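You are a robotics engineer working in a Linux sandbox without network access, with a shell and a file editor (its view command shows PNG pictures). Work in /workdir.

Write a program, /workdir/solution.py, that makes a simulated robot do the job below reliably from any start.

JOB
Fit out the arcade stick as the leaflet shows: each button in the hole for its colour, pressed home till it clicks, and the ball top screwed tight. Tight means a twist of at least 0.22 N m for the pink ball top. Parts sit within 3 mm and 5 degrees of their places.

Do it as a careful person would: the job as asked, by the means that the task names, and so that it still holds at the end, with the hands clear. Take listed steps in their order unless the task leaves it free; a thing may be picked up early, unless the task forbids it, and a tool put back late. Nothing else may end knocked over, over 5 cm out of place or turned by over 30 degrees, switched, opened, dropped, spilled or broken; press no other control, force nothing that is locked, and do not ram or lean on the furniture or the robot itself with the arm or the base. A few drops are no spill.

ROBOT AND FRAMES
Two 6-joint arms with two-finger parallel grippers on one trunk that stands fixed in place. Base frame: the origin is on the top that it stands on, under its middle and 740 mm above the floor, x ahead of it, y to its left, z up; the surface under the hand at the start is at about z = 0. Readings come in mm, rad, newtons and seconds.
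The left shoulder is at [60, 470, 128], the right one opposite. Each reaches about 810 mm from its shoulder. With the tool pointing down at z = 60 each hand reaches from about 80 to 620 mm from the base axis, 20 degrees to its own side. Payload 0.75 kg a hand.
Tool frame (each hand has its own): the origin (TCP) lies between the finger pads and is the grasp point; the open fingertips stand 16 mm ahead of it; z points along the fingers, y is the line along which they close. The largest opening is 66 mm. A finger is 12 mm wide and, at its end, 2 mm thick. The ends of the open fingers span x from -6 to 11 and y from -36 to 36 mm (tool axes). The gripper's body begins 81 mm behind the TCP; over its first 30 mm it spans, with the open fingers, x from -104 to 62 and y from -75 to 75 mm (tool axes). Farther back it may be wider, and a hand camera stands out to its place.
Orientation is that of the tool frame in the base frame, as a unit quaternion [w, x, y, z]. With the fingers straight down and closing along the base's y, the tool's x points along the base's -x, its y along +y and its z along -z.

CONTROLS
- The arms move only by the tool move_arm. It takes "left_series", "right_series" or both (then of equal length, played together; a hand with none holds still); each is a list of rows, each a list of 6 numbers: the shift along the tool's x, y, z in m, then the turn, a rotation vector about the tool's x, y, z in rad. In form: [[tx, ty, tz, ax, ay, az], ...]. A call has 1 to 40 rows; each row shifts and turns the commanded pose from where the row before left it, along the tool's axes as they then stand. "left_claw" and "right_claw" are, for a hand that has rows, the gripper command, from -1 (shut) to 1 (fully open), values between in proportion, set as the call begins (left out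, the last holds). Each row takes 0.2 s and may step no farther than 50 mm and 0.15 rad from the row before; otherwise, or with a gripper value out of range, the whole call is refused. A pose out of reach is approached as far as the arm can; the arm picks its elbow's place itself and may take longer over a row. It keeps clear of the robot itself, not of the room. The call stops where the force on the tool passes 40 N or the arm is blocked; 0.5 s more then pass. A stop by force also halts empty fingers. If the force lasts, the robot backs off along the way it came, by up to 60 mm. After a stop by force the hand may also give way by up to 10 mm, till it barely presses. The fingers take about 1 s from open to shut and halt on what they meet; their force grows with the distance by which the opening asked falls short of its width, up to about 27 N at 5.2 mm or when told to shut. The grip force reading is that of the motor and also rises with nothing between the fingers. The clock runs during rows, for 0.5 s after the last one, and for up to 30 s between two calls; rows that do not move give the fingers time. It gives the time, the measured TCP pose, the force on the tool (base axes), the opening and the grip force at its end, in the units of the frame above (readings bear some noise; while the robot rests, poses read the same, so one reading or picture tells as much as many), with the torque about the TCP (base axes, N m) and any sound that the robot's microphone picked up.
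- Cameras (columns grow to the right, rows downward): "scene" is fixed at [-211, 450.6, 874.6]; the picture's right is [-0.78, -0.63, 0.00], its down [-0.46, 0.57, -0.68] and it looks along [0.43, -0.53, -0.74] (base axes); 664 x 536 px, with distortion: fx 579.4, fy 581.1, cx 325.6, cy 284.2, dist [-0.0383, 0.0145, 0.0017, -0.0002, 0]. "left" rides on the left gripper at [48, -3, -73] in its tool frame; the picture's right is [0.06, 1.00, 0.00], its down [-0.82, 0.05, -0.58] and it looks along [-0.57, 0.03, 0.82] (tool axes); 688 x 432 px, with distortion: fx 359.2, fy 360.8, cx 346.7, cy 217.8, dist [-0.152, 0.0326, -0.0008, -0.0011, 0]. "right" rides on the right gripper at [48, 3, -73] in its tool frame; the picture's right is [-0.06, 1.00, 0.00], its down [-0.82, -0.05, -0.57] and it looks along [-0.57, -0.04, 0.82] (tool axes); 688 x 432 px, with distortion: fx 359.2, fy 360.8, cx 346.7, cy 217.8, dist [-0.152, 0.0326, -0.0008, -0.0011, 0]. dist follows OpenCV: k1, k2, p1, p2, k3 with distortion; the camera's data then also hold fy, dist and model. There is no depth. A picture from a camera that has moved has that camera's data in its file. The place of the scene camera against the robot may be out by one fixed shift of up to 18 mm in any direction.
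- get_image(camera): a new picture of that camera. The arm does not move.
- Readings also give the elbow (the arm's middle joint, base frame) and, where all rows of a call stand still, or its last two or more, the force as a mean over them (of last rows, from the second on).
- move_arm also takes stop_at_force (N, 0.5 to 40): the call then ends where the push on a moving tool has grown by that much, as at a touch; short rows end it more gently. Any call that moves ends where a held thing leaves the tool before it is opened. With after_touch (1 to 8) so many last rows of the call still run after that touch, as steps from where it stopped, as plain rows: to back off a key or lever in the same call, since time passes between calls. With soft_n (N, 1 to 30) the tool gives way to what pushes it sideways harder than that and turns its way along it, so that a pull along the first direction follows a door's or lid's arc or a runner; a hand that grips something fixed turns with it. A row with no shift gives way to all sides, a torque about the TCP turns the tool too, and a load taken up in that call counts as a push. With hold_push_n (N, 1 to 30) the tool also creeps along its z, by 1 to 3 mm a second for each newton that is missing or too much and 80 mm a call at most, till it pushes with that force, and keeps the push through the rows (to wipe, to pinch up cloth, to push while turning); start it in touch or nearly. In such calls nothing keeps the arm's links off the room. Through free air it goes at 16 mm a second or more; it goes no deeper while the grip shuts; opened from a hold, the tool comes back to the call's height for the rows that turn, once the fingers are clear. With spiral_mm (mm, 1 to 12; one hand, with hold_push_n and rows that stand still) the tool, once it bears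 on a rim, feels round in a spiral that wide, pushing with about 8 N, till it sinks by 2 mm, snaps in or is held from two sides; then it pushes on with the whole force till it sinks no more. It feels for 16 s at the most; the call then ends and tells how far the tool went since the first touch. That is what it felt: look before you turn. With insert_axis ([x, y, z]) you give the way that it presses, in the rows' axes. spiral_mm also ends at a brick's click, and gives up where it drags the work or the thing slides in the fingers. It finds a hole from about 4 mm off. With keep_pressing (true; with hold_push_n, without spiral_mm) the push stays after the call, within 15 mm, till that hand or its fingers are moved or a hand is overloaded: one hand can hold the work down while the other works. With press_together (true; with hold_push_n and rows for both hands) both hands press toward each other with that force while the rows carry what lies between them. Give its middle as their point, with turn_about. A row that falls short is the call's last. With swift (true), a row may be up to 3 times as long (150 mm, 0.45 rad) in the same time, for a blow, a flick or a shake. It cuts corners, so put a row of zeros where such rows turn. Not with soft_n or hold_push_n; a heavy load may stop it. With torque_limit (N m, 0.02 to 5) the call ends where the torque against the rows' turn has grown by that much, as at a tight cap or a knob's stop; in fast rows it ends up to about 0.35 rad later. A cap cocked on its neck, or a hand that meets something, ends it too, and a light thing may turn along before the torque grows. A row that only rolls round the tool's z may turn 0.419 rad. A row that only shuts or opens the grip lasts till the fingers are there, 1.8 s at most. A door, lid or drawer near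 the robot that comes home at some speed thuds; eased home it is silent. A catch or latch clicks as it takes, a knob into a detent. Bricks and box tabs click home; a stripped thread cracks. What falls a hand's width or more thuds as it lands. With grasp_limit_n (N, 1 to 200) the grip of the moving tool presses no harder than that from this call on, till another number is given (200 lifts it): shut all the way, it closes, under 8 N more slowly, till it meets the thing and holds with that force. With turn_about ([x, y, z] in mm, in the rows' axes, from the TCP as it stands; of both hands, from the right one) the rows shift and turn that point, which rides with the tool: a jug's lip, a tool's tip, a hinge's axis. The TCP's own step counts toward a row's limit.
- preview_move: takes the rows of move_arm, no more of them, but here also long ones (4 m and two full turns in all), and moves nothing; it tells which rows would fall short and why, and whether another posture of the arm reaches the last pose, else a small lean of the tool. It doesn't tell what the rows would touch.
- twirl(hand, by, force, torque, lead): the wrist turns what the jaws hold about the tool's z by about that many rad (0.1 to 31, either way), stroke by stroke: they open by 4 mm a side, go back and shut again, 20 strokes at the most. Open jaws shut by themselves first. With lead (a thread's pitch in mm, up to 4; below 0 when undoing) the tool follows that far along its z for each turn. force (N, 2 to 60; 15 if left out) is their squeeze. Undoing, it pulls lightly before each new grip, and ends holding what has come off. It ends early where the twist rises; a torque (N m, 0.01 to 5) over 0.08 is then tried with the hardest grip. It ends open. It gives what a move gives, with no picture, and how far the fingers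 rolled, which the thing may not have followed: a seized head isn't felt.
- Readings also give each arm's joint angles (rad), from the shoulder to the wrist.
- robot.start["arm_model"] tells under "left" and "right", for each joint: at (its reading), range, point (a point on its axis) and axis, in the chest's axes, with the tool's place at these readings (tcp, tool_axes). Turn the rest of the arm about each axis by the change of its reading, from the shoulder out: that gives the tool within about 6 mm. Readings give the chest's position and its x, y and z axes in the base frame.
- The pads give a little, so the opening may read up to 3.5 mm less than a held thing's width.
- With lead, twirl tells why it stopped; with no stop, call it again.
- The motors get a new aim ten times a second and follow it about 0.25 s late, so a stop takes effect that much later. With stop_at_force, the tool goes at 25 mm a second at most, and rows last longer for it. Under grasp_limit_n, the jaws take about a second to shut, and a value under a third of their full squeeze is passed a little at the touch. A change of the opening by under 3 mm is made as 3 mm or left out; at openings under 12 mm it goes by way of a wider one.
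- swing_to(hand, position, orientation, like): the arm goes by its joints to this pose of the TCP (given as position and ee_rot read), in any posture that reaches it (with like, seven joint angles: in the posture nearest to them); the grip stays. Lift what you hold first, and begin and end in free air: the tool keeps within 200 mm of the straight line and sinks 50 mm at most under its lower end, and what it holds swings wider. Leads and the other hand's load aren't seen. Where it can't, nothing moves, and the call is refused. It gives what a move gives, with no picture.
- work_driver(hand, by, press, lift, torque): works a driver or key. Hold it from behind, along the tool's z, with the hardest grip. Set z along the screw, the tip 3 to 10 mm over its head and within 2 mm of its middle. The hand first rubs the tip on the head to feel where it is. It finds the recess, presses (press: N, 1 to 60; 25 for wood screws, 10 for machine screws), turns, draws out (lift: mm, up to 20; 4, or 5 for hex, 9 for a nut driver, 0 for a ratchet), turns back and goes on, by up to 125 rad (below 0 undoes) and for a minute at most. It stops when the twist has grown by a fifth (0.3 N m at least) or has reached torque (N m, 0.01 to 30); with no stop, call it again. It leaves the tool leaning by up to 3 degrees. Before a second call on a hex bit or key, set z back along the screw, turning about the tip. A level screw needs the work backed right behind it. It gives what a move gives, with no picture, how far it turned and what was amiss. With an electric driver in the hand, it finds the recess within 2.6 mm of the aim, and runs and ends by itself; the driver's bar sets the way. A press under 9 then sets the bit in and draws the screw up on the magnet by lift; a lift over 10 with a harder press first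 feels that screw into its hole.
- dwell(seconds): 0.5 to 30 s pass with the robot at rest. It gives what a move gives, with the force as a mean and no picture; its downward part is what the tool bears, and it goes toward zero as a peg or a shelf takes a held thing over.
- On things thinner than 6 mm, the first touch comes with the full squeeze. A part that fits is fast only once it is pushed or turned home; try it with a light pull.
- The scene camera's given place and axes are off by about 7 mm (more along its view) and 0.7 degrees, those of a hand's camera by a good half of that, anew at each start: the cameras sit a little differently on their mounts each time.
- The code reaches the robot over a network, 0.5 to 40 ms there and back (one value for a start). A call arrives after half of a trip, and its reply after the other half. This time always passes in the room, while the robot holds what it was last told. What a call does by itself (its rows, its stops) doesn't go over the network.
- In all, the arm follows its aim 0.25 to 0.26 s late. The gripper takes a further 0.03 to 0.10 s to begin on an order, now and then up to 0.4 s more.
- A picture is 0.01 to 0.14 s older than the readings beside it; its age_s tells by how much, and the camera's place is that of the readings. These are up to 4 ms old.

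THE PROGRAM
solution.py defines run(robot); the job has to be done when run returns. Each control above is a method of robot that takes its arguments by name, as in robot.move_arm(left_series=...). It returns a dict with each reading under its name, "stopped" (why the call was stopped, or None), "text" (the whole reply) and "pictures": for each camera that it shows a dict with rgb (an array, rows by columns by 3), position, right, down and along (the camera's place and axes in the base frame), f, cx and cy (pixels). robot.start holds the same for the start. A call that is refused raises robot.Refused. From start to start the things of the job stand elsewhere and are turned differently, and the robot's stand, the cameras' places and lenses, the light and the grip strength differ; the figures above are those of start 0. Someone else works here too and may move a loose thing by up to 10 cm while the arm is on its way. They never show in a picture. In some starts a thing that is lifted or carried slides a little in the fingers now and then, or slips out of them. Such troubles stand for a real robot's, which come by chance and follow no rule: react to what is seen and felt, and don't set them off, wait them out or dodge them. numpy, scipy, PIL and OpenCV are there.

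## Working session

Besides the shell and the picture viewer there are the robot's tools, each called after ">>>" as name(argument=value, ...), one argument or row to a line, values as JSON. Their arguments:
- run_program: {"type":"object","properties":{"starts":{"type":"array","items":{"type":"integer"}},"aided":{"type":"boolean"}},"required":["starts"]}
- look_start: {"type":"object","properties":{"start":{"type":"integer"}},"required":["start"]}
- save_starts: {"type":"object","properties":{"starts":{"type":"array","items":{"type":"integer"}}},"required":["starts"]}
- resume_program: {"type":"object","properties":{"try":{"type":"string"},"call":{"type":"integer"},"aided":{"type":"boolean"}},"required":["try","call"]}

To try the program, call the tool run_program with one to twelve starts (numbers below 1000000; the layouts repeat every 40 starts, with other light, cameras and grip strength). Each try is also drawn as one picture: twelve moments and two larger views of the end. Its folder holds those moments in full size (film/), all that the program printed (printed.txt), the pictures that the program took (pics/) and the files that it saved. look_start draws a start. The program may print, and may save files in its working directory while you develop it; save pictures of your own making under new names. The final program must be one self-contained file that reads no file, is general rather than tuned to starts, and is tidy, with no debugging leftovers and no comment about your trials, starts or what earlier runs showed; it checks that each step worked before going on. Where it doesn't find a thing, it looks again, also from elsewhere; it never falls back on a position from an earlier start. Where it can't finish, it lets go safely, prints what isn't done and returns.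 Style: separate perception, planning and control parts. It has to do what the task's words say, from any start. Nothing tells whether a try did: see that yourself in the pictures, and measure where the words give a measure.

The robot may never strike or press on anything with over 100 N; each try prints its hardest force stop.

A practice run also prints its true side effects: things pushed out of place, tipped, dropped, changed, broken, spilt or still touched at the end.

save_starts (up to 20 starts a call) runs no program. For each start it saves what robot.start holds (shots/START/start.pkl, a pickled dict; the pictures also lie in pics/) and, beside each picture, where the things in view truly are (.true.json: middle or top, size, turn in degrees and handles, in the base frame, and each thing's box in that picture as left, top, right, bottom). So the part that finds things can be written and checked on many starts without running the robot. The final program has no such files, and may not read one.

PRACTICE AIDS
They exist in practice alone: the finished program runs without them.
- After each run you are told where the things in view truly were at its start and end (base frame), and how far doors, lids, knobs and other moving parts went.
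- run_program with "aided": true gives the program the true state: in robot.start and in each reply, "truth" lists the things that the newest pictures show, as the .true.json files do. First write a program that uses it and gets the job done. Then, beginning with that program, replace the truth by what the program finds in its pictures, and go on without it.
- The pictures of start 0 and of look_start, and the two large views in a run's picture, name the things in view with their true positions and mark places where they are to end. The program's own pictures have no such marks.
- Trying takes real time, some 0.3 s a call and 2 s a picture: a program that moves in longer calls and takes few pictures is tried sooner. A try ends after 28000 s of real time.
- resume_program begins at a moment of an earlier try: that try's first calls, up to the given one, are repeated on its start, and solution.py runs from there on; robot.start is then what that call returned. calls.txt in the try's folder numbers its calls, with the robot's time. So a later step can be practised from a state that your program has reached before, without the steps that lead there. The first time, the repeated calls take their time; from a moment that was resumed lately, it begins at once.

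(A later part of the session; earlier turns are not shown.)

```bash
cd /workdir; ls; ls dev dev/src; wc -l dev/src/*; python3 dev/sm.py 028 | head -100
```

```text
dev
pics
runs
shots
solution.py
start0
dev:
__pycache__
a.png
an1.py
an2.py
an3.py
an4.py
b.png
ba1.pkl
ba1.py
build.py
cal1.py
col.py
col0.py
col2.py
core.py
devtools.py
dims.py
dims2.py
dims3.py
e1.py
e10.py
e11.py
e12.py
e2.py
e2b.py
e3.py
e4.py
e5.py
e6.py
e7.py
e8.py
e9.py
ed.py
finger0.py
finger1.pkl
finger1.py
fobs.pkl
geo0.pkl
geo0.py
kin0.py
lib0.py
lp.py
reach.py
sheet.py
sheet0.png
sheet1.png
sheet2.png
sheet3.png
sheet4.png
sheet5.png
sheet6.png
sm.py
src
src_020
src_022
st.py
t1.py
t2.py
t_cal.py
t_find.py
track0.pkl
track0.py
vcase.py
vis0.py
viz.py
wb.py
wb2.py

dev/src:
a_base.py
b_kit.py
c_vision.py
d_parts.py
e_case.py
f_bench.py
g_plan.py
h_arm.py
i_job.py
  168 dev/src/a_base.py
   95 dev/src/b_kit.py
  211 dev/src/c_vision.py
  167 dev/src/d_parts.py
  185 dev/src/e_case.py
  154 dev/src/f_bench.py
  222 dev/src/g_plan.py
  270 dev/src/h_arm.py
  454 dev/src/i_job.py
 1926 total
== 028_start29
[67 128s] fitted small orange button q 0.96 colour 1.00 (([-0.24, 0.49, 12.34]), (6.8)) <small orange button 1 le>
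[99 191s] carried in hand [ 3.33 -0.17 35.21] [0.08 0.31] q 0.90 gap 31.7 <red button 3 right 0.0 N>
[269 500s] sunk [-0.38 0.3 -2.31] tilt 0.2 in hand [ 8.88 0.05 25.32] [-20.42 0.05] q 0.95 (95, 96) [ 3.6 -5.5 -0.6] <shaft sleeve None left 2>
[291 544s] sunk [-0.09 0.13 -2.9 ] tilt 0.3 in hand [ 2.51 0.09 15.08] [-19.49 0.02] q 0.95 (94, 95) [ 6.9 -13.3 -0.2] <dust washer None left 20>
[399 729s] tighten ..2 0.37 0.4 ] [0.05 0.1 0.17] 33.0 32.9 <ball top None right 0.0 >
Done 
== 028_start30
[59 122s] carried in hand [ 7.42 -0.17 27.69] [-18.29 0.49] q 0.96 gap 25.8 <small orange button 1 ri>
[214 395s] hover blue button [ 276.8 -432.9 3.8] q0.96 moved [51.73 -5.26 -0.43] <blue button 8 right 0.0 >
[307 574s] SURPRISE [-0. 0.01 -0.02 0. 0.02 -0. ] 1.8605028203895966 <dust washer None left 10>
[424 766s] tighten ..3 0.35 0.37] [ 0.08 -0.09 0. ] 33.2 26.5 <ball top None right 0.0 >
Done 
== 028_start31
[433 771s] tighten ..8 0.35 0.36] [-0.13 -0.04 -0.08] 33.4 33.1 <ball top None left 0.0 N>
Done 
== 028_start32
Trouble: the dust washer is not where it was 
[332 625s] sunk [-0.3 -0.89 0.68] tilt 1.4 in hand [ 3.98 0.04 12.6 ] [-2.78 -0.42] q 0.91 (307, 322) [ 3.3 -13.4 2.5] <dust washer None left 0.>
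[390 722s] SURPRISE [-0. -0.01 0.02 0. -0.02 -0. ] 2.1942121685321565 <ball top None left 0.0 N>
[446 807s] tighten ..3 0.37 0.38] [0.06 0.05 0.09] 33.2 33.3 <ball top None left 0.0 N>
Done 
== 028_start33
[71 149s] carried in hand [ 3.12 -0.26 27.96] [0.07 0.64] q 0.95 gap 25.9 <small orange button 1 ri>
[306 564s] sunk [ 0.45 0.25 -1.16] tilt 0.4 in hand [ 2.28 0.16 25.22] [-0.3 -0.71] q 1.00 (177, 193) [ 3.3 -7. 1.4] <shaft sleeve None left 0>
[429 768s] tighten ..3 0.36 0.42] [-0.36 -0.46 -0.04] 32.5 32.3 <ball top None left 0.0 N>
Done 
== 028_start34
Trouble: the shaft sleeve is not where it was 
[310 588s] sunk [ 1.3 -1.39 -0.33] tilt 3.8 in hand [ 3.48 0. 15.67] [-5.1 -0.46] q 0.97 (197, 199) [ 0.8 1. 10.6] <dust washer None right 0>
[423 778s] tighten ..4 0.22 0.26] [-0.2 -0.5 0.39] 32.9 27.3 <ball top None right 0.0 >
Done 
== 028_start35
[49 100s] carried in hand [ 6.08 0.11 32.36] [-13.73 -0.59] q 0.81 gap 26.0 <small orange button 1 le>
[382 673s] tighten ..2 0.38 0.39] [ 0.26 -0.1 0.29] 33.2 33.0 <ball top None left 0.0 N>
Done 
== 028_start36
[41 85s] press 17 [-0.11 3.05 1.11] [ 1. 0.5 18.9] 1 <small white button 0 lef>
[45 98s] hover small orange button [302.4 107. 4.5] q0.94 moved [65.74 -1.59 0.3 ] <small orange button 1 ri>
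[276 503s] sunk [ 0.63 1. -1.36] tilt 0.6 in hand [ 9.04 -0.06 25.96] [-20.07 0.24] q 0.91 (206, 216) [ 2.6 -11.2 2.1] <shaft sleeve None left 2>
[278 507s] sunk [ 0.57 0.52 -1.72] tilt 1.1 in hand [ 9.15 -0.03 26. ] [-20.18 0.2 ] q 0.88 (210, 218) [ 1.5 -13.4 1.9] <shaft sleeve None left 2>
[289 525s] sunk [-0.85 0.42 -1.41] tilt 0.4 in hand [ 9.28 -0.05 26.07] [-20.25 0.21] q 0.90 (208, 215) [ 2.4 -10.1 1.3] <shaft sleeve None left 2>
[291 529s] sunk [-0.62 0.7 -1.5 ] tilt 0.9 in hand [ 9.41 0. 26.07] [-20.38 0.16] q 0.90 (208, 218) [ 2.9 -12.5 3.3] <shaft sleeve None left 2>
[318 582s] sunk [ 0.65 0.07 -1.14] tilt 0.8 in hand [ 2.05 -0.03 14.72] [-19.31 -0.92] q 0.95 (162, 166) [ 2.8 -9.9 0.8] <dust washer None left 20>
[323 591s] sunk [ 0.71 1.37 -1.03] tilt 0.5 in hand [ 2.24 0.01 14.62] [-19.5 -0.89] q 0.98 (162, 166) [ 2.3 -9.1 0.7] <dust washer None left 20>
[328 601s] sunk [ 0.83 0.62 -0.91] tilt 0.6 in hand [ 2.49 0.03 14.44] [-19.57 -0.84] q 0.94 (162, 164) [ 3.7 -10.4 -0.3] <dust washer None left 20>
[437 789s] tighten ..1 0.41 0.38] [ 0.07 -0.29 0.02] 32.9 30.3 <ball top None right 0.0 >
Done 
== 028_start37
[147 273s] press 17 [-0.9 -1.04 -4.27] [ 2.9 5.4 18.1] 1 <green button 5 right 0.0>
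[170 313s] press 17 [-0.56 -1.24 -4.65] [-0.2 0.2 15.6] 1 <blue button 6 right 0.0 >
[393 708s] tighten ..9 0.36 0.4 ] [0.15 0.37 0. ] 32.9 29.0 <ball top None left 0.0 N>
Done 
== 028_start38
[66 127s] fitted small orange button q 0.87 colour 0.75 (([-0.06, -0.67, 12.54]), (4.6)) <small orange button 1 le>
[296 539s] fitted shaft sleeve q 0.70 colour 1.00 (([0.07, 0.43, 0.22]), (0.3)) <shaft sleeve None right >
[316 580s] sunk [ 1. -0.9 -1.22] tilt 0.8 in hand [ 1.5 0.11 16.05] [-19.96 0.1 ] q 1.00 (66, 68) [ 3.9 -9.3 0.7] <dust washer None left 20>
[330 612s] SURPRISE [ 0. -0.01 0.03 -0.02 -0. ] 1.5668124032735904 <ball top None left 0.0 [>
[424 763s] tighten ..3 0.36 0.37] [ 0.09 0.5 -0.01] 33.2 30.0 <ball top None right 0.0 >
Done 
== 028_start39
[33 76s] sunk [-0.24 0.54 -1.14] tilt 0.5 in hand [10.68 0.15 30.97] [-19.23 -0.3 ] q 0.97 (110, 110) [ 5.4 -12.6 1. ] <small white button 0 lef>
[39 85s] sunk [-0.19 0.89 -0.65] tilt 1.2 in hand [11.31 0.09 30.76] [-20.69 -0.13] q 0.97 (109, 109) [ 5.1 -13.4 3.7] <small white button 0 lef>
[411 738s] tighten ..1 0.37 0.39] [-0.15 0.02 -0.04] 33.0 32.6 <ball top None left 0.0 N>
Done 
== 028_start41
[161 305s] carried in hand [ 2.9 -0.11 34.62] [-0.14 0.19] q 0.94 gap 31.6 <green button 5 right 0.0>
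[423 755s] tighten ..9 0.36 0.37] [0.09 0.21 0.05] 33.1 33.2 <ball top None left 0.0 N>
Done 
```

```bash
cd /workdir; cat dev/src/i_job.py
```

```text
HOVER = 2.5  # a part is lined up this far above its seat
TIGHT = 0.22  # N m
WRIST_FRICTION = 0.05  # N m of a twist reading may be lost in the wrist


class Job:
    """The steps of the job, each with its checks."""

    def __init__(self, robot):
        chest = np.array(robot.start["chest position"])
        self.robot = robot
        self.bench = Bench({hand: Chain(robot.start["arm_model"][hand], np.round(chest)) for hand in HANDS})
        self.planner = Planner(self.bench)
        self.arms = {hand: Arm(robot, hand, self.bench.calibration) for hand in HANDS}
        self.blocked = []  # tool axes at which the part that is wanted could not be seen or gripped
        self.last_seen = np.array([280.0, 0.0, 0.0])  # where the search for a missing part begins

    # ---- getting about

    def park(self, arm):
        place = np.array([280, 430 * np.sign(arm.chain.shoulder[1]), 230])
        if norm(arm.tool[:3, 3] - place) > 30:
            self._go(arm, pose(pointing_down(0), place), None)

    def _go(self, arm, target, opening):
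        here, held = arm.tool, self.bench.held[arm.hand]
        height = self.planner.cruising_height() + max(18.0, held.foot[2] if held else 0.0)
        ways = [self.planner.within_reach(arm.hand, shifted(T, (height - T[2, 3]) * UP))
                for T in (here, target) if T[2, 3] < height - 5]
        if norm((here[:3, 3] - target[:3, 3])[:2]) < 20 and here[2, 3] < target[2, 3] + 10:
            ways = []
        arm.move(*ways, target, opening=opening)

    def travel(self, arm, target, opening=None):
        """Go to a pose over the things in the way, once the other arm is clear."""
        for other in self.arms.values():
            if other is not arm and norm((other.tool[:3, 3] - target[:3, 3])[:2]) < 330:
                self.park(other)
        self._go(arm, target, opening)

    # ---- looking

    def get_bearings(self):
        """Find the case, learn each arm's errors from several views of it, and look over the parts."""
        calibration = self.bench.calibration
        for arm in self.arms.values():
            calibration.meet_camera(arm.hand, Picture(self.robot.start["pictures"][arm.hand]), FULL_OPENING)
        for arm in sorted(self.arms.values(), key=lambda arm: abs(arm.tool[1, 3])):
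            self.look_for_case(arm)
            for turn, height, lean in ((0.9, 170, -0.15), (-0.9, 150, 0.0)):
                view = self.look_from_above(arm, self.bench.case[:3, 3], turn, height, lean)
                calibration.see_fingers(arm.hand, view.picture, view.gap)
                if not self.bench.see_case(view):
                    self.look_for_case(arm)
                note("cal", calibration.last) #DEV
            for x in (330, 190):
                self.survey(arm, overview([x, 0.75 * arm.chain.shoulder[1]]))

    def look_from_above(self, arm, point, turn=0.0, height=220.0, lean=0.0):
        yaw = arm.chain.outward(point) + turn
        T = pose(pointing_down(yaw, lean), [*(point - 0.2 * height * bearing(yaw))[:2], height])
        opening = None if self.bench.held[arm.hand] else FULL_OPENING
        self.travel(arm, self.planner.within_reach(arm.hand, T, 0.93), opening)
        return arm.view()

    def look_for_case(self, arm):
        last = self.bench.case[:3, 3]
        for shift, turn in (((0, 0), 0.0), ((0, -120), 0.4), ((0, 120), -0.4), ((-100, 0), 0.0), ((100, 0), 0.8)):
            if self.bench.find_case(self.look_from_above(arm, last + [*shift, 0], turn)):
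                note("case", self.bench.calibration.x[:3], self.bench.calibration.score, self.bench.calibration.last) #DEV
                return
        raise Trouble("the case is not to be seen")

    def survey(self, arm, viewpoint):
        self.travel(arm, viewpoint, FULL_OPENING)
        seen = self.bench.see_parts(arm.view())
        note("survey", arm.hand, viewpoint[:3, 3], seen) #DEV

    def find(self, kind):
        """The loose parts of a kind. If none is known, the table is searched."""
        views = iter(self.planner.viewpoints(self.last_seen))
        while not any(part.kind is kind for part in self.bench.loose):
            hand, viewpoint = next(views, (None, None))
            if hand is None:
                raise Missing("no %s is to be seen" % kind.name)
            self.survey(self.arms[hand], viewpoint)
        return [part for part in self.bench.loose if part.kind is kind]

    def look_at_case(self, arm, view=None):
        view = view or arm.view()
        if not self.bench.see_case(view):
            self.look_for_case(arm)
            raise CaseMoved("the case is not where it was")
        return view

    def look_at_work(self, arm, slide=2.0):
        """Measure the held part and the case in one picture. Returns the part's pose in the case's frame."""
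        view = arm.view()
        if not self.bench.see_held(view, slide):
            raise Trouble("the part does not show in the fingers")
        self.look_at_case(arm, view)
        return inverse(self.bench.case) @ arm.tool @ self.bench.held[arm.hand].pose

    # ---- picking up and setting down

    def hover_over(self, arm, part, lean):
        """Bring the open fingers over a part and measure it from there. Returns it and the tool's axes."""
        shape, opening = part.kind.shape, opening_for(part.kind.shape)
        for _ in range(3):
            self.last_seen = part.foot
            axes = self.planner.tool_axes(arm.hand, shape, part.foot, lean, opening, part, self.blocked)
            if axes is None:
                raise Trouble("the %s is out of reach" % part.kind.name)
            self.travel(arm, shifted(grasp_pose(shape, part.foot, axes), (shape.height / 2 + 16) * UP), opening)
            view = self.look_at_case(arm) if self.bench.on_panel(part.foot) else arm.view()
            self.bench.loose.remove(part)
            seen = [p for p in self.bench.see_parts(view, radius=130) if p.kind is part.kind]
            if not seen:
                self.blocked.append(axes)
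                break
            part = min(seen, key=lambda p: norm(p.foot - self.last_seen))
            note("hover", part, "moved", part.foot - self.last_seen) #DEV
            if norm((part.foot - self.last_seen)[:2]) < 8:
                return part, axes
        raise Trouble("the %s is not where it was" % part.kind.name)

    def pick(self, arm, part, lean):
        part, axes = self.hover_over(arm, part, lean)
        shape = part.kind.shape
        grasp = grasp_pose(shape, part.foot, axes)
        touches = carry(grasp, FINGERTIP)[2] < part.foot[2] and abs(part.foot[2] - PEG_HEIGHT) > 6
        if touches:
            arm.approach(shifted(grasp, 7 * UP))
        arm.move(grasp, step=10, free=not touches)
        note("down", carry(inverse(grasp), arm.tool[:3, 3])) #DEV
        if not touches and 1.5 < norm(arm.tool[:3, 3] - grasp[:3, 3]) < 6:
            arm.approach(grasp)
            note("again", carry(inverse(grasp), arm.tool[:3, 3])) #DEV
        if arm.tool[2, 3] - grasp[2, 3] > (5 if touches else 3) or norm(arm.tool[:3, 3] - grasp[:3, 3]) > 6:
            self.blocked.append(axes)
            raise Trouble("the fingers did not get down beside the %s" % part.kind.name)
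        arm.grip(0)
        self.bench.loose.remove(part)
        note("gripped", arm.gap) #DEV
        if not -5.5 < arm.gap - 2 * shape.radius < 1:
            arm.grip(opening_for(shape))
            raise Trouble("the fingers missed the %s" % part.kind.name)
        self.blocked = []
        self.bench.held[arm.hand] = Part(part.kind, inverse(arm.tool) @ part.pose)
        self.bench.held[arm.hand].pose[1, 3] = 0

    def draw_off(self, arm, shape, by):
        """Open the fingers a little wider than a part and draw them up off it."""
        arm.grip(2 * shape.radius + by)
        self.bench.held[arm.hand] = None
        arm.move(self.planner.within_reach(arm.hand, shifted(arm.tool, (shape.height / 2 + 10) * UP)), step=12)

    def carry_to(self, arm, seat, lean):
        """Bring the held part high over a point of the case. Returns the tool's axes for working there."""
        held = self.bench.held[arm.hand]
        for attempts_left in (2, 1, 0):
            foot = carry(self.bench.case, seat)
            axes = self.planner.tool_axes(arm.hand, held.kind.shape, foot, lean, 2 * held.kind.shape.radius + 8)
            if axes is None:
                raise Trouble("the place for the %s is out of reach" % held.kind.name)
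            height = max(self.planner.cruising_height(), foot[2] + 15)
            self.travel(arm, self.planner.within_reach(arm.hand, placing_pose(held, [*foot[:2], height], axes)))
            try:
                self.look_at_work(arm)
                note("carried", "in hand", held.foot, np.degrees(held.pose[:2, 2]), "q %.2f" % held.quality, "gap", arm.gap) #DEV
                return axes
            except CaseMoved:
                if not attempts_left:
                    raise

    def set_down(self, arm, spot, lean):
        held, seat = self.bench.held[arm.hand], carry(inverse(self.bench.case), spot)
        axes = self.carry_to(arm, seat, lean)
        target = placing_pose(held, carry(self.bench.case, seat), axes)
        target = shifted(target, max(0.0, PANEL_HEIGHT - carry(target, FINGER_NEAR_TIP)[2]) * UP)
        arm.move(shifted(target, 7 * UP), step=12)
        arm.move(shifted(target, -1.5 * UP), step=4, free=False)
        note("set down", carry(inverse(self.bench.case) @ arm.tool, held.foot) - seat) #DEV
        self.last_seen = np.array([*carry(arm.tool, held.foot)[:2], PANEL_HEIGHT])
        self.bench.loose.append(Part(held.kind, pose(None, self.last_seen), 1.0))
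        self.draw_off(arm, held.kind.shape, 14)

    # ---- fitting

    def line_up(self, arm, seat, axes, tolerance=0.9):
        """Bring the held part upright to just over a point of the case."""
        held = self.bench.held[arm.hand]
        for attempt in range(6):
            target = placing_pose(held, carry(self.bench.case, seat + HOVER * UP), axes)
            if self.height_over(arm, seat) > HOVER + 7:
                arm.move(shifted(target, 8 * UP), step=12)
                arm.approach(shifted(target, 3 * UP))
            arm.approach(target)
            if norm((arm.tool[:3, 3] - target[:3, 3])[:2]) > tolerance + 0.1 * attempt:
                note("  missed by", arm.tool[:3, 3] - target[:3, 3]) #DEV
                arm.approach(target)
            T = self.look_at_work(arm, 0.7)
            error, tilt = T[:3, 3] - seat - HOVER * UP, angle_between(T[:3, 2], UP)
            note("line up", error, "tilt %.1f" % np.degrees(tilt), "in hand", held.foot, np.degrees(held.pose[:2, 2]), "q %.2f" % held.quality, self.bench.calibration.last) #DEV
            if norm(error[:2]) < tolerance + 0.1 * (attempt + 1) and abs(error[2]) < HOVER and tilt < 0.035:
                return

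    def height_over(self, arm, seat):
        """How far the foot of the held part is above a point of the case."""
        return carry(arm.tool, self.bench.held[arm.hand].foot)[2] - PANEL_HEIGHT - seat[2]

    def lower(self, arm, seat, depth):
        """Lower the held part to a depth under a point of the case, with its gripped end right over that point."""
        held = self.bench.held[arm.hand]
        aside = carry(self.bench.case, seat) - carry(arm.tool @ held.pose, held.kind.shape.grip[0] * UP)
        arm.move(shifted(arm.tool, [*aside[:2], -self.height_over(arm, seat) - depth]), step=4, free=False)

    def sink(self, arm, seat, depth):
        """Twist the held part down to a depth under a point of the case. Returns where it got, from that point."""
        held = self.bench.held[arm.hand]
        arm.twist_down(carry(arm.tool, held.foot), *sinking(held.kind, max(0.0, self.height_over(arm, seat)), depth))
        T = self.look_at_work(arm, 0.2)
        note("sunk", T[:3, 3] - seat, "tilt %.1f" % np.degrees(angle_between(T[:3, 2], UP)), "in hand", held.foot, np.degrees(held.pose[:2, 2]), "q %.2f" % held.quality, self.bench.calibration.last, arm.force) #DEV
        return T[:3, 3] - seat

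    def enter(self, arm, start, seat, axes):
        """Line the held part up over a point and sink it past its seat. If it catches, aim against the miss."""
        aside = np.zeros(3)
        for _ in range(6):
            self.line_up(arm, start + aside, axes)
            miss = self.sink(arm, seat, 5.0)
            if -3 < miss[2] < -1.2 and norm(miss[:2]) < 1.2:
                miss = self.sink(arm, seat, 4.0)
            if miss[2] < -3:
                return
            self.lower(arm, start, -5)
            aside[:2] = np.clip(0.5 * (aside - miss)[:2], -1.2, 1.2)
        raise Trouble("the %s does not go in" % self.bench.held[arm.hand].kind.name)

    def put_button(self, arm, hole, lean):
        kind, seat = self.bench.held[arm.hand].kind, HOLE_PLACES[hole]
        self.enter(arm, seat, seat, self.carry_to(arm, seat, lean))
        self.lower(arm, seat, 9.0)
        self.bench.put(kind, hole)
        self.draw_off(arm, kind.shape, 8)

    def put_on_shaft(self, arm, lean):
        kind, top = self.bench.held[arm.hand].kind, entry_of(None)
        axes = self.carry_to(arm, top, lean)
        if kind is SHAFT_SLEEVE:
            self.enter(arm, top, SHAFT + BARE_SHAFT.rim * UP, axes)
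            self.lower(arm, SHAFT, 0.0)
        elif kind is DUST_WASHER:
            self.line_up(arm, top, axes, 2.0)
            self.enter(arm, SHAFT + SLEEVE.height * UP, SHAFT + SLEEVE.height * UP, axes)
            self.lower(arm, SHAFT, -5.0)
        else:
            self.enter(arm, top, top, axes)
        self.bench.put(kind, None)
        self.draw_off(arm, kind.shape, 12)

    # ---- fastening

    def hand_over(self, shape, seat, shunned):
        """An arm whose open hand stands over a point of the case. If there is none, one is brought there."""
        foot = carry(self.bench.case, seat)
        for arm in self.arms.values():
            if not shunned and arm.gap > 2 * shape.radius and norm((carry(arm.tool, FINGERTIP) - foot)[:2]) < 25:
                return arm
        hand = self.planner.nearest_hand(foot)
        lean = min(self.planner.lean_needed(hand, shape, foot), LEANS[-1])
        axes = self.planner.tool_axes(hand, shape, foot, lean, opening_for(shape), None, shunned)
        if axes is None:
            raise Trouble("the place is out of reach")
        over = shifted(grasp_pose(shape, foot, axes), 45 * UP)
        self.travel(self.arms[hand], self.planner.within_reach(hand, over), opening_for(shape))
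        return self.arms[hand]

    def height_in_seat(self, arm, kind, hole):
        """How far above its seat a part is that a hand stands over. None if it does not show there."""
        seat = seat_of(kind, hole)
        T = self.bench.see_fitted(self.look_at_case(arm), kind, seat)
        note("fitted", kind.name, self.bench.last, None if T is None else (T[:3, 3] - seat, round(np.degrees(angle_between(T[:3, 2], UP)), 1))) #DEV
        return None if T is None else T[2, 3] - seat[2]

    def inspect(self, kind, hole):
        """Look at a part that was put in its place. Returns the arm over it and its height above its seat."""
        shunned = []
        for _ in range(3):
            arm = self.hand_over(kind.shape, seat_of(kind, hole), shunned)
            height = self.height_in_seat(arm, kind, hole)
            if height is not None:
                return arm, height
            shunned.append(arm.tool[:3, :3])
        truth(self, kind.name.split()[-2]) #DEV
        self.bench.take_back(kind, hole)
        self.last_seen = arm.tool[:3, 3]
        raise Trouble("the %s is not in its place" % kind.name)

    def press(self, kind, hole):
        """Press a button that sits in its hole with the shut fingertips till it clicks."""
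        arm, height = self.inspect(kind, hole)
        top = carry(self.bench.case, seat_of(kind, hole) + kind.shape.height * UP)
        axes = arm.tool[:3, :3]
        home, clicks = pose(axes, top - axes @ FINGERTIP), arm.clicks
        arm.grip(0)
        arm.move(shifted(home, (height + 4) * UP), step=5, free=False)
        note("over button", arm.tool[:3, 3] - home[:3, 3]) #DEV
        for beyond in (12, 12, 17, 22) if height > 4 else (12, 17, 22):
            arm.shove(shifted(home, np.clip(arm.tool[2, 3] - home[2, 3] - 6, 0, 20) * UP), beyond)
            note("press", beyond, arm.tool[:3, 3] - home[:3, 3], arm.force, arm.clicks - clicks) #DEV
            if arm.clicks > clicks or arm.force[2] > 30:
                break
        arm.move(shifted(home, (height + 16) * UP), step=10)
        if arm.clicks == clicks:
            arm.grip(opening_for(kind.shape))
            if self.inspect(kind, hole)[1] > 1:
                raise Trouble("the %s does not click" % kind.name)

    def centre_on_ball(self, arm, height):
        """Bring the open fingers round the ball top, whose foot is at a height over its seat."""
        foot = carry(self.bench.case, seat_of(BALL_TOP, None) + height * UP)
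        target = self.planner.turning_pose(arm.hand, foot, arm.tool[:3, :3])
        if arm.tool[2, 3] - target[2, 3] > 10:
            arm.move(shifted(target, 5 * UP), step=8, free=False)
        for _ in range(3):
            if norm(arm.tool[:3, 3] - target[:3, 3]) < 2:
                break
            arm.approach(target)
        arm.relax(target)
        note("centred", arm.tool[:3, 3] - target[:3, 3], "lean %.1f" % np.degrees(angle_between(target[:3, 2], -UP))) #DEV

    def tighten(self, arm):
        """Turn the gripped ball top on in small steps. Returns the greatest twist that it has surely taken."""
        start, twists = arm.tool[:3, 3], [0.0]
        for _ in range(14):
            arm.roll_to(arm.roll + 0.04)
            twists.append(arm.twist - WRIST_FRICTION)
            if min(twists[-2:]) > 1.3 * TIGHT or norm(arm.tool[:3, 3] - start) > 3:
                break
        note("tighten", np.array(twists) + WRIST_FRICTION, arm.tool[:3, 3] - start, arm.gap, arm.reply[arm.hand + "_grasp_force"]) #DEV
        return np.minimum(twists[1:], twists[:-1]).max()

    def screw_tight(self):
        """Run the ball top down its thread stroke by stroke, and tighten it."""
        arm, height = self.inspect(BALL_TOP, None)
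        first, last = self.planner.roll_range(shifted(arm.tool, (PANEL_HEIGHT + 47 - arm.tool[2, 3]) * UP), arm.roll)
        resists, twist = False, 0.0
        for _ in range(20):
            arm.roll_to(first)
            height = self.height_in_seat(arm, BALL_TOP, None) or height
            self.centre_on_ball(arm, height)
            arm.grip(0)
            if arm.gap < 2 * BALL.radius - 4:
                self.draw_off(arm, BALL, 24)
                raise Trouble("the fingers missed the ball top")
            if resists:
                twist = self.tighten(arm)
                resists = twist > 0.1
            else:
                resists = arm.roll_to(last, 0.41 if height > 2 else 0.15, torque_limit=0.12)
                note("stroke to %.2f" % arm.roll, arm.gap, arm.twist) #DEV
            if twist > TIGHT:
                self.draw_off(arm, BALL, 16)
                return
            arm.grip(2 * BALL.radius + 12)
            self.centre_on_ball(arm, height)
        self.draw_off(arm, BALL, 16)
        raise Trouble("the ball top does not come tight")

    def fasten(self, kind, hole):
        if hole is not None:
            self.press(kind, hole)
        elif kind is BALL_TOP:
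            self.screw_tight()
        elif self.inspect(kind, None)[1] > 3:
            raise Trouble("the %s has not gone down" % kind.name)

    # ---- the job

    def advance(self, kind, hole):
        """Take a part of a kind to its place, or else to where the other hand can."""
        route = self.planner.route(self.find(kind), hole)
        if route is None:
            raise Trouble("the %s is out of reach" % kind.name)
        note("ROUTE", kind.name, hole, route.hand, np.degrees(route.lean), route.spot) #DEV
        arm = self.arms[route.hand]
        self.pick(arm, route.part, route.lean)
        if route.spot is not None:
            self.set_down(arm, route.spot, route.lean)
        elif hole is not None:
            self.put_button(arm, hole, route.lean)
        else:
            self.put_on_shaft(arm, route.lean)

    def empty_hands(self, hole):
        """After trouble: note what has slipped out, and set down what is still held."""
        for arm in self.arms.values():
            held = self.bench.held[arm.hand]
            if held and arm.gap < held.kind.shape.radius:
                self.bench.held[arm.hand], self.last_seen = None, arm.tool[:3, 3]
                if norm((carry(arm.tool, held.foot) - carry(self.bench.case, entry_of(hole)))[:2]) < 20:
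                    self.bench.put(held.kind, hole)
                note("SLIPPED at", arm.tool[:3, 3]) #DEV
                truth(self, held.kind.name.split()[-2]) #DEV
            elif held:
                self.set_down(arm, *self.planner.nearest_spot(arm.hand, held))

    def fit(self, kind, hole):
        """One step of the leaflet."""
        self.empty_hands(hole)
        for _ in range(3):
            if self.bench.holds(kind, hole):
                return self.fasten(kind, hole)
            self.advance(kind, hole)
        raise Trouble("the %s does not get to its place" % kind.name)

    def withdraw(self):
        """Set down what is still held and take the hands clear."""
        self.empty_hands(None)
        for arm in sorted(self.arms.values(), key=lambda arm: abs(arm.tool[1, 3])):
            arm.grip(max(arm.gap, 20.0))
            self.park(arm)

    def persist(self, tries, step, *arguments):
        """Do a step, and again after trouble. Returns None, or the trouble that stayed in its way."""
        trouble = None
        for _ in range(tries):
            try:
                step(*arguments)
                return None
            except Missing as missing:
                return missing
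            except (Trouble, self.robot.Refused) as new_trouble:
                trouble = new_trouble
                print("Trouble:", trouble)
        return trouble


def run(robot):
    job = Job(robot)
    job = start_job(robot) #DEV
    steps = list(LEAFLET)
    trouble = job.persist(3, job.get_bearings)
    while steps and not trouble:
        trouble = job.persist(12, job.fit, *steps[0])
        if not trouble:
            steps.pop(0)
    if trouble:
        print("Not done, as %s: %s." % (trouble, ", ".join(kind.name for kind, _ in steps)))
    if job.persist(3, job.withdraw):
        print("Not done: the hands could not be taken clear.")
    elif not trouble:
        print("Done: all buttons have clicked home and the ball top is tight.")
```

```bash
cd /workdir; cat dev/src/a_base.py dev/src/b_kit.py dev/src/c_vision.py
```

```text
"""Fit out the arcade stick: eleven buttons, shaft sleeve, dust washer and ball top.

Lengths are in mm and angles in rad. A pose is a 4 x 4 matrix.
The file has five parts: the kit, geometry, perception, planning and control.
"""
import re
from dataclasses import dataclass
from functools import cached_property

import cv2
import numpy as np
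from scipy.ndimage import map_coordinates
from scipy.spatial.transform import Rotation

HANDS = ("left", "right")
UP = np.array([0.0, 0.0, 1.0])
FULL_OPENING = 66.0

#KIT

# =====================================================================================
# Geometry
# =====================================================================================


def rot(vector):
    return cv2.Rodrigues(np.asarray(vector, float))[0]


def rotvec(matrix):
    return Rotation.from_matrix(matrix[:3, :3]).as_rotvec()


def pose(rotation=None, place=(0, 0, 0)):
    T = np.eye(4)
    if rotation is not None:
        T[:3, :3] = rotation
    T[:3, 3] = place
    return T


def inverse(T):
    return pose(T[:3, :3].T, -T[:3, :3].T @ T[:3, 3])


def carry(T, points):
    return np.asarray(points, float) @ T[:3, :3].T + T[:3, 3]


def small_pose(x):
    """The pose for a shift x[:3] and a turn x[3:]."""
    return pose(rot(x[3:]), x[:3])


def six(T):
    """The inverse of small_pose."""
    return np.r_[T[:3, 3], rotvec(T)]


def shifted(T, by):
    return pose(T[:3, :3], T[:3, 3] + by)


def norm(v):
    return float(np.linalg.norm(v))


def unit(v):
    v = np.asarray(v, float)
    return v / np.maximum(np.linalg.norm(v, axis=-1, keepdims=True), 1e-12)


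def turn_onto(a, b):
    """The smallest rotation that takes direction a to direction b."""
    axis = np.cross(a, b)
    if norm(axis) < 1e-9:
        axis = np.cross(a, [0.6, 0.8, 0.0])
    return rot(unit(axis) * angle_between(a, b))


def angle_between(a, b):
    return float(np.arctan2(norm(np.cross(a, b)), np.dot(a, b)))


def wrap(angle):
    return (angle + np.pi) % (2 * np.pi) - np.pi


def circle(count):
    a = np.linspace(0, 2 * np.pi, count, endpoint=False)
    return np.c_[np.cos(a), np.sin(a), np.zeros(count)]


def bearing(yaw):
    return np.array([np.cos(yaw), np.sin(yaw), 0.0])


def pointing_down(yaw, lean=0.0):
    """Tool axes: fingers down, the camera facing yaw, the fingertips leaning that way."""
    return rot([0, 0, yaw]) @ rot([0, -lean, 0]) @ np.diag([-1.0, 1.0, -1.0])


class Chain:
    """Kinematics of one arm, in the six joints that move."""

    def __init__(self, model, chest):
        self.used = [j for j, axis in enumerate(model["axis"]) if any(axis)]
        self.home = np.array(model["at"])[self.used]
        self.limits = np.array(model["range"])[self.used]
        self.axes = unit(np.array(model["axis"])[self.used])
        self.points = np.array(model["point"])[self.used] + chest
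        axes = Rotation.from_matrix(np.array(model["tool_axes"]).T).as_matrix()
        self.tool = pose(axes, np.array(model["tcp"]) + chest)
        self.shoulder = self.points[1]
        self.sense = np.sign(self.axes[0, 2])  # the two arms are mirror images
        self.span = norm(self.points[2] - self.points[1]) + norm(self.points[4] - self.points[2])
        self.hand_length = norm(self.tool[:3, 3] - self.points[4])

    def frames(self, q):
        T, frames = np.eye(4), []
        for axis, point, change in zip(self.axes, self.points, q - self.home):
            R = rot(axis * change)
            T = T @ pose(R, point - R @ point)
            frames.append(T)
        return frames

    def forward(self, q):
        return self.frames(q)[-1] @ self.tool

    def jacobian(self, q):
        frames = self.frames(q)
        tcp = (frames[-1] @ self.tool)[:3, 3]
        axes = np.array([T[:3, :3] @ a for T, a in zip(frames, self.axes)])
        points = np.array([carry(T, p) for T, p in zip(frames, self.points)])
        return np.vstack([np.cross(axes, tcp - points).T, axes.T])

    def solve(self, target, seed):
        """Joint angles near seed that give the target pose, or come nearest to it."""
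        q = np.array(seed, float)
        scale = np.array([1, 1, 1, 200, 200, 200.0])
        for _ in range(60):
            T = self.forward(q)
            error = scale * np.r_[target[:3, 3] - T[:3, 3], rotvec(target[:3, :3] @ T[:3, :3].T)]
            if norm(error) < 0.003:
                break
            J = self.jacobian(q) * scale[:, None]
            step = np.linalg.solve(J.T @ J + np.eye(6) * (1 + norm(error)), J.T @ error)
            q += step * min(1.0, 0.3 / np.abs(step).max())
        return q

    def wrist(self, T):
        return T[:3, 3] - self.hand_length * T[:3, 2]

    def stretch(self, T):
        """The share of its full length that the arm needs for tool pose T."""
        return norm(self.wrist(T) - self.shoulder) / self.span

    def posture(self, T):
        """Joint angles with the elbow up that come near to a tool pose that points downward."""
        yaw = self.outward(self.wrist(T))
        roll = wrap(yaw - np.arctan2(T[1, 1], T[0, 1]) + np.pi / 2)
        return np.array([yaw * self.sense, 0.0, 1.7, 0.0, 1.45, roll * self.sense])

    def outward(self, point):
        """The yaw from the shoulder to a point."""
        return float(np.arctan2(point[1] - self.shoulder[1], point[0] - self.shoulder[0]))


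# =====================================================================================
# The kit
# =====================================================================================

# The case's frame lies in the middle of its panel: x from the lever to the buttons, y to the back.
PANEL_HEIGHT = 54.0
PANEL_HALF = np.array([129.0, 95.0])
CASE_HALF = np.array([140.0, 96.0])
HOLES = np.array([[25, 66, 11.85], [62, 66, 11.85], [99, 66, 11.85],
                  [-12, -4, 14.85], [25, 9, 14.85], [62, 9, 14.85], [99, 2, 14.85],
                  [-12, -44, 14.85], [25, -31, 14.85], [62, -31, 14.85], [99, -38, 14.85]])
HOLE_PLACES = HOLES * [1, 1, 0]
SHAFT = np.array([-85.0, -8.0, 0.0])
RING_RADIUS = 37.3
STRIPES = (-68.5, -75.4, -81.8)
TRAY_HEIGHT = 4.0
PEG_HEIGHT = 16.0  # the washer waits on a peg
BUTTON_DEPTH = 20.0  # of a seated button's foot under the panel


@dataclass(eq=False)
class Shape:
    """A turned part. Its frame lies in the middle of its foot, with z along its axis."""
    profile: np.ndarray  # radius and height, from the foot's middle round to the top's middle
    rim: float  # the height of the widest circle that shows from above
    grip: tuple = ()  # the height at which it is gripped, and x and z of that point in the tool frame
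    marks: tuple = ()  # radius and height of circles on top that are dark within
    dome: float = np.inf  # above this height its outline does not show clearly

    @property
    def radius(self):
        return self.profile[:, 0].max()

    @property
    def height(self):
        return self.profile[-1, 1]


def button_shape(body, flange, plunger):
    profile = [(0, 0), (body - 1, 0), (body, 1.8), (body, 22), (flange, 22), (flange, 22.1), (flange - 1.5, 23.5),
               (plunger, 23.5), (plunger, 25.8), (0.75 * plunger, 27.2), (0, 28)]
    return Shape(np.array(profile), 22.0, (21.5, 3.0, 10.0), ((plunger + 0.7, 23.5),), 23.7)


def ball_shape(radius, middle):
    latitude = np.linspace(-np.arcsin(middle / radius), np.pi / 2, 14)
    outline = np.c_[radius * np.cos(latitude), middle + radius * np.sin(latitude)]
    return Shape(np.vstack([(0, 0), outline]), middle, (middle, 0.0, 7.0))


LARGE_BUTTON = button_shape(14.8, 16.7, 12.35)
SMALL_BUTTON = button_shape(11.75, 13.65, 9.25)
SLEEVE = Shape(np.array([(0, 0), (6.4, 0), (6.4, 25), (0, 25)]), 25.0, (18.0, 3.0, 9.0), ((4.6, 25.0),))
WASHER = Shape(np.array([(0, 0), (17, 0), (19, 2), (0, 2.0)]), 2.0, (1.0, 3.3, 13.0), ((7.0, 2.0),))
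BALL = ball_shape(17.55, 15.5)
BARE_SHAFT = Shape(np.array([(0, 0), (4.5, 0), (4.5, 24), (3, 25), (3, 35), (0, 35.0)]), 24.0)


@dataclass(eq=False)
class Kind:
    name: str
    shape: Shape
    hue: tuple  # the ranges of its colour: hue in degrees, saturation and brightness from 0 to 1
    saturation: tuple = (0.2, 1.0)
    brightness: tuple = (0.15, 1.0)
    share: float = 0.48  # at least this share of its picture has that colour
    glares: bool = False  # it has a flat top that a lamp can turn white


RED = Kind("red button", LARGE_BUTTON, (-14, 16))
YELLOW = Kind("yellow button", LARGE_BUTTON, (36, 75), (0.15, 1.0))
GREEN = Kind("green button", LARGE_BUTTON, (105, 160), (0.25, 1.0))
BLUE = Kind("blue button", LARGE_BUTTON, (205, 235), (0.3, 1.0))
WHITE = Kind("small white button", SMALL_BUTTON, (0, 360), (0.0, 0.22), (0.4, 1.0), 0.65)
ORANGE = Kind("small orange button", SMALL_BUTTON, (5, 42), (0.25, 1.0))
SHAFT_SLEEVE = Kind("shaft sleeve", SLEEVE, (0, 360), (0.0, 1.0), (0.0, 0.25), 0.25)
DUST_WASHER = Kind("dust washer", WASHER, (-70, -10), (0.05, 1.0), share=0.4, glares=True)
BALL_TOP = Kind("ball top", BALL, (-60, -12), (0.15, 1.0), share=0.35)
KINDS = (RED, YELLOW, GREEN, BLUE, WHITE, ORANGE, SHAFT_SLEEVE, DUST_WASHER, BALL_TOP)

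# The leaflet's steps in their order: each part with its hole, or None for the shaft.
LEAFLET = ((WHITE, 0), (ORANGE, 1), (WHITE, 2), (RED, 3), (YELLOW, 4), (GREEN, 5), (BLUE, 6), (YELLOW, 7), (BLUE, 8),
           (RED, 9), (GREEN, 10), (SHAFT_SLEEVE, None), (DUST_WASHER, None), (BALL_TOP, None))


def entry_of(hole):
    """Where a part's foot enters its hole or goes onto the shaft, in the case's frame."""
    return SHAFT + BARE_SHAFT.height * UP if hole is None else HOLE_PLACES[hole]


def seat_of(kind, hole):
    """Where a part's foot ends, in the case's frame."""
    if hole is None:
        return SHAFT + SLEEVE.height * (kind is BALL_TOP) * UP
    return HOLE_PLACES[hole] - BUTTON_DEPTH * UP
# =====================================================================================
# Perception
# =====================================================================================

# Where each hand's camera is meant to sit on its tool.
MOUNT = {"left": pose(rot(np.radians([-28.05, -26.42, 83.62])), [47.62, -2.88, -72.27]),
         "right": pose(rot(np.radians([-26.88, -28.51, 90.21])), [47.73, 2.89, -72.64])}

# Corners of a finger's outline in the tool frame, y from its inner face.
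FINGER_FAR_ROOT = np.array([-27.36, 7.11, -54.5])
FINGER_FAR_TIP = np.array([-1.55, -0.10, 16.15])
FINGER_NEAR_TIP = np.array([8.10, -0.07, 16.05])
FINGER_OUTER_TIP = np.array([8.06, 2.50, 16.05])
FINGER_OUTER_ROOT = np.array([19.67, 26.05, -40.2])


class Picture:
    """One camera picture with its lens model. The tint is the colour that grey has in it."""

    def __init__(self, data, tint=np.ones(3)):
        self.rgb = np.minimum(data["rgb"] * (tint.max() / tint), 255)
        self.height, self.width = self.rgb.shape[:2]
        self.focal = np.array([data["f"], data.get("fy", data["f"])], float)
        self.centre = np.array([data["cx"], data["cy"]], float)
        self.dist = np.array(data.get("dist", np.zeros(5)), float)
        axes = np.array([data["right"], data["down"], data["along"]]).T
        self.read_pose = pose(Rotation.from_matrix(axes).as_matrix(), data["position"])
        self.smooth = cv2.GaussianBlur(self.rgb.astype(np.float32), (0, 0), 0.7)
        self.grey = self.smooth.mean(axis=2)
        self.blueness = self.smooth[..., 2] - self.smooth[..., :2].mean(axis=2)

    @cached_property
    def edge_field(self):
        """Per pixel a complex number: its angle is twice that of the edge's normal, its size at most 1."""
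        tone = cv2.GaussianBlur(np.sqrt(self.smooth + 4), (0, 0), 0.9)
        slope = cv2.Sobel(tone, -1, 1, 0, scale=1 / 8) + 1j * cv2.Sobel(tone, -1, 0, 1, scale=1 / 8)
        field = (slope ** 2).mean(axis=2)
        return field / (np.abs(field) + 0.12 ** 2)

    def project(self, points):
        """Pixels of points that are given in the camera's frame."""
        depth = np.maximum(points[..., 2], 1.0)
        x, y = points[..., 0] / depth, points[..., 1] / depth
        r = np.minimum(x * x + y * y, 2.5)
        k1, k2, p1, p2 = self.dist[:4]
        k = 1 + k1 * r + k2 * r * r
        u = x * k + 2 * p1 * x * y + p2 * (r + 2 * x * x)
        v = y * k + p1 * (r + 2 * y * y) + 2 * p2 * x * y
        return np.stack([u, v], axis=-1) * self.focal + self.centre

    def rays(self, pixels):
        """Unit directions, in the camera's frame, through pixels."""
        flat = (np.asarray(pixels, float).reshape(-1, 1, 2) - self.centre) / self.focal
        flat = cv2.undistortPointsIter(flat, np.eye(3), self.dist, None, None, (3, 40, 1e-8))
        return unit(np.c_[flat[:, 0], np.ones(len(flat))])

    def shows(self, pixels, margin=2.0):
        return ((pixels[..., 0] > margin) & (pixels[..., 0] < self.width - 1 - margin)
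                & (pixels[..., 1] > margin) & (pixels[..., 1] < self.height - 1 - margin))

    def lookup(self, plane, pixels):
        """The plane's values at the nearest pixels."""
        i = np.clip(np.round(pixels), 0, [self.width - 1, self.height - 1]).astype(int)
        return plane[i[..., 1], i[..., 0]]

    def blank(self):
        return np.zeros((self.height, self.width), np.uint8)


def sample(plane, pixels):
    return map_coordinates(plane, [pixels[..., 1], pixels[..., 0]], order=1, mode="nearest")


def grown(mask, by):
    return cv2.dilate(mask.astype(np.uint8), np.ones((2 * by + 1, 2 * by + 1), np.uint8)) > 0


def scan_lines(pixels, normals, reach):
    """Offsets, a quarter pixel apart, and the pixels at them across an outline."""
    offsets = np.arange(-reach - 2, reach + 2.01, 0.25)
    return offsets[8:-8], pixels[:, None] + normals[:, None] * offsets[None, :, None]


def step_of(values):
    return values[:, 12:-4] - values[:, 4:-12]


def ridge_of(values):
    return values[:, 8:-8] - 0.5 * (values[:, 16:] + values[:, :-16])


def peak_of(response, offsets):
    """Offset and height of each row's peak; the height is 0 where it lies at the row's end."""
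    best, height = response.argmax(axis=1), response.max(axis=1)
    near = np.abs(np.arange(len(offsets))[None] - best[:, None]) <= 6
    weight = np.clip(response - 0.6 * height[:, None], 0, None) * near
    inner = (best > 0) & (best < len(offsets) - 1)
    return weight @ offsets / np.maximum(weight.sum(axis=1), 1e-9), height * inner


@dataclass
class Edges:
    """Points of a model's outline with the pixels where the picture shows them."""
    points: np.ndarray
    pixels: np.ndarray
    normals: np.ndarray
    sought: int

    @staticmethod
    def joined(some):
        return Edges(*(np.vstack([getattr(e, name) for e in some]) for name in ("points", "pixels", "normals")),
                     sum(e.sought for e in some))

    def misfit(self, picture, to_camera):
        return ((picture.project(carry(to_camera, self.points)) - self.pixels) * self.normals).sum(axis=1)


def outline_in(picture, to_camera, points, tangents):
    """Pixels and picture normals of model points, and which of them lie in the picture."""
    seen = carry(to_camera, points)
    pixels = picture.project(seen)
    along = unit(picture.project(carry(to_camera, points + 0.01 * tangents)) - pixels)
    inside = picture.shows(pixels, 4) & (unit(seen)[:, 2] > 0.55)
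    return pixels, np.c_[along[:, 1], -along[:, 0]], inside


def fit_to_edges(picture, place, find_edges, start, covariance, reaches, guess=None, noise=0.5):
    """Fit the numbers x, known as start +- covariance, so that the model at place(x) lies on its edges.

    Returns x, its covariance, the number of edge points that agree and the number looked for.
    """
    x, prior = np.array(start if guess is None else guess, float), np.linalg.inv(covariance)
    information, agreeing, sought = prior, 0, 0
    nudges = 1e-5 * np.eye(6)
    for reach in reaches:
        edges = find_edges(place(x), reach)
        if len(edges.points) < 6:
            return np.array(start, float), covariance, 0, edges.sought
        back = inverse(place(x))
        H = np.array([six(back @ place(x + d)) for d in 1e-5 * np.eye(len(x))]).T / 1e-5
        for _ in range(4):
            T = place(x)
            misfit = edges.misfit(picture, T)
            J = np.array([edges.misfit(picture, T @ small_pose(d)) - misfit for d in nudges]).T / 1e-5 @ H
            weight = 1 / (1 + (misfit / max(0.5, reach / 4)) ** 2) / max(noise, reach / 4) ** 2
            information = prior + J.T @ (J * weight[:, None])
            x = x - np.linalg.solve(information, J.T @ (weight * misfit) + prior @ (x - start))
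        agreeing, sought = int((np.abs(edges.misfit(picture, place(x))) < 1.0).sum()), edges.sought
    return x, np.linalg.inv(information), agreeing, sought


# ---- the robot's own fingers --------------------------------------------------------


def finger_outline(gap):
    """Points and tangents of the straight edges of both fingers, in the tool frame."""
    lines = ((FINGER_OUTER_TIP, FINGER_OUTER_ROOT, 18), (FINGER_FAR_TIP, FINGER_NEAR_TIP, 8),
             (FINGER_FAR_ROOT, FINGER_FAR_TIP, 18))
    points, tangents = [], []
    for side in (1, -1):
        for a, b, count in lines:
            share = np.linspace(0.12, 0.88, count)[:, None]
            points.append((a + share * (b - a) + [0, gap / 2, 0]) * [1, side, 1])
            tangents.append(np.tile(unit(b - a) * [side, 1, side], (count, 1)))
    return np.vstack(points), np.vstack(tangents)


def finger_edges(picture, gap, to_camera, reach):
    points, tangents = finger_outline(gap)
    pixels, normals, inside = outline_in(picture, to_camera, points, tangents)
    offsets, lines = scan_lines(pixels, normals, reach)
    offset, height = peak_of(step_of(sample(picture.grey, lines)), offsets)
    ok = inside & (height > 12)
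    return Edges(points[ok], (pixels + offset[:, None] * normals)[ok], normals[ok], int(inside.sum()))


def rough_mount_shift(picture, hand, gap):
    """Search widely for the shift of the camera on its mount that puts the fingers where they show."""
    points, tangents = finger_outline(gap)
    to_camera = inverse(MOUNT[hand])
    normals = outline_in(picture, to_camera, points, tangents)[1]
    across = np.arange(-10, 10.1, 0.8)
    grid = np.stack(np.meshgrid(across, across, np.arange(-10, 10.1, 2.0)), axis=-1).reshape(-1, 3)
    pixels = picture.project(carry(to_camera, points)[None] - grid[:, None])
    shade = np.log(picture.grey + 10)
    contrast = sample(shade, pixels + 3 * normals) - sample(shade, pixels - 3 * normals)
    return MOUNT[hand][:3, :3] @ grid[np.clip(contrast, -0.6, 0.6).sum(axis=1).argmax()]


def finger_mask(picture, gap, to_camera, margin=5):
    """The pixels that the fingers and their carriages may cover."""
    mask = picture.blank()
    corners = np.array([FINGER_FAR_ROOT, FINGER_FAR_TIP, FINGER_NEAR_TIP, FINGER_OUTER_TIP, FINGER_OUTER_ROOT])
    for side in (1, -1):
        c = (corners + [0, gap / 2, 0]) * [1, side, 1]
        line = picture.project(carry(to_camera, np.vstack([np.linspace(a, b, 10) for a, b in zip(c, c[1:])])))
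        edge, below = picture.width / 2 + side * picture.width, 2 * picture.height
        knuckle = line[-1, 1] - (0 if gap > 50 else 35)
        rest = [[line[-1, 0], knuckle], [edge, knuckle], [edge, below], [line[0, 0], below]]
        cv2.fillPoly(mask, [np.vstack([line, rest]).round().astype(np.int32)], 1)
    return grown(mask, margin)


def finger_tint(picture, gap, to_camera):
    """The colour that the grey fingers have in a picture."""
    inside = ~grown(~finger_mask(picture, gap, to_camera, 0), 8)
    inside[int(0.7 * picture.height):] = False
    colours = picture.smooth[inside]
    return colours[colours.max(axis=1) < 2 * np.median(colours) + 20].mean(axis=0) + 6
```

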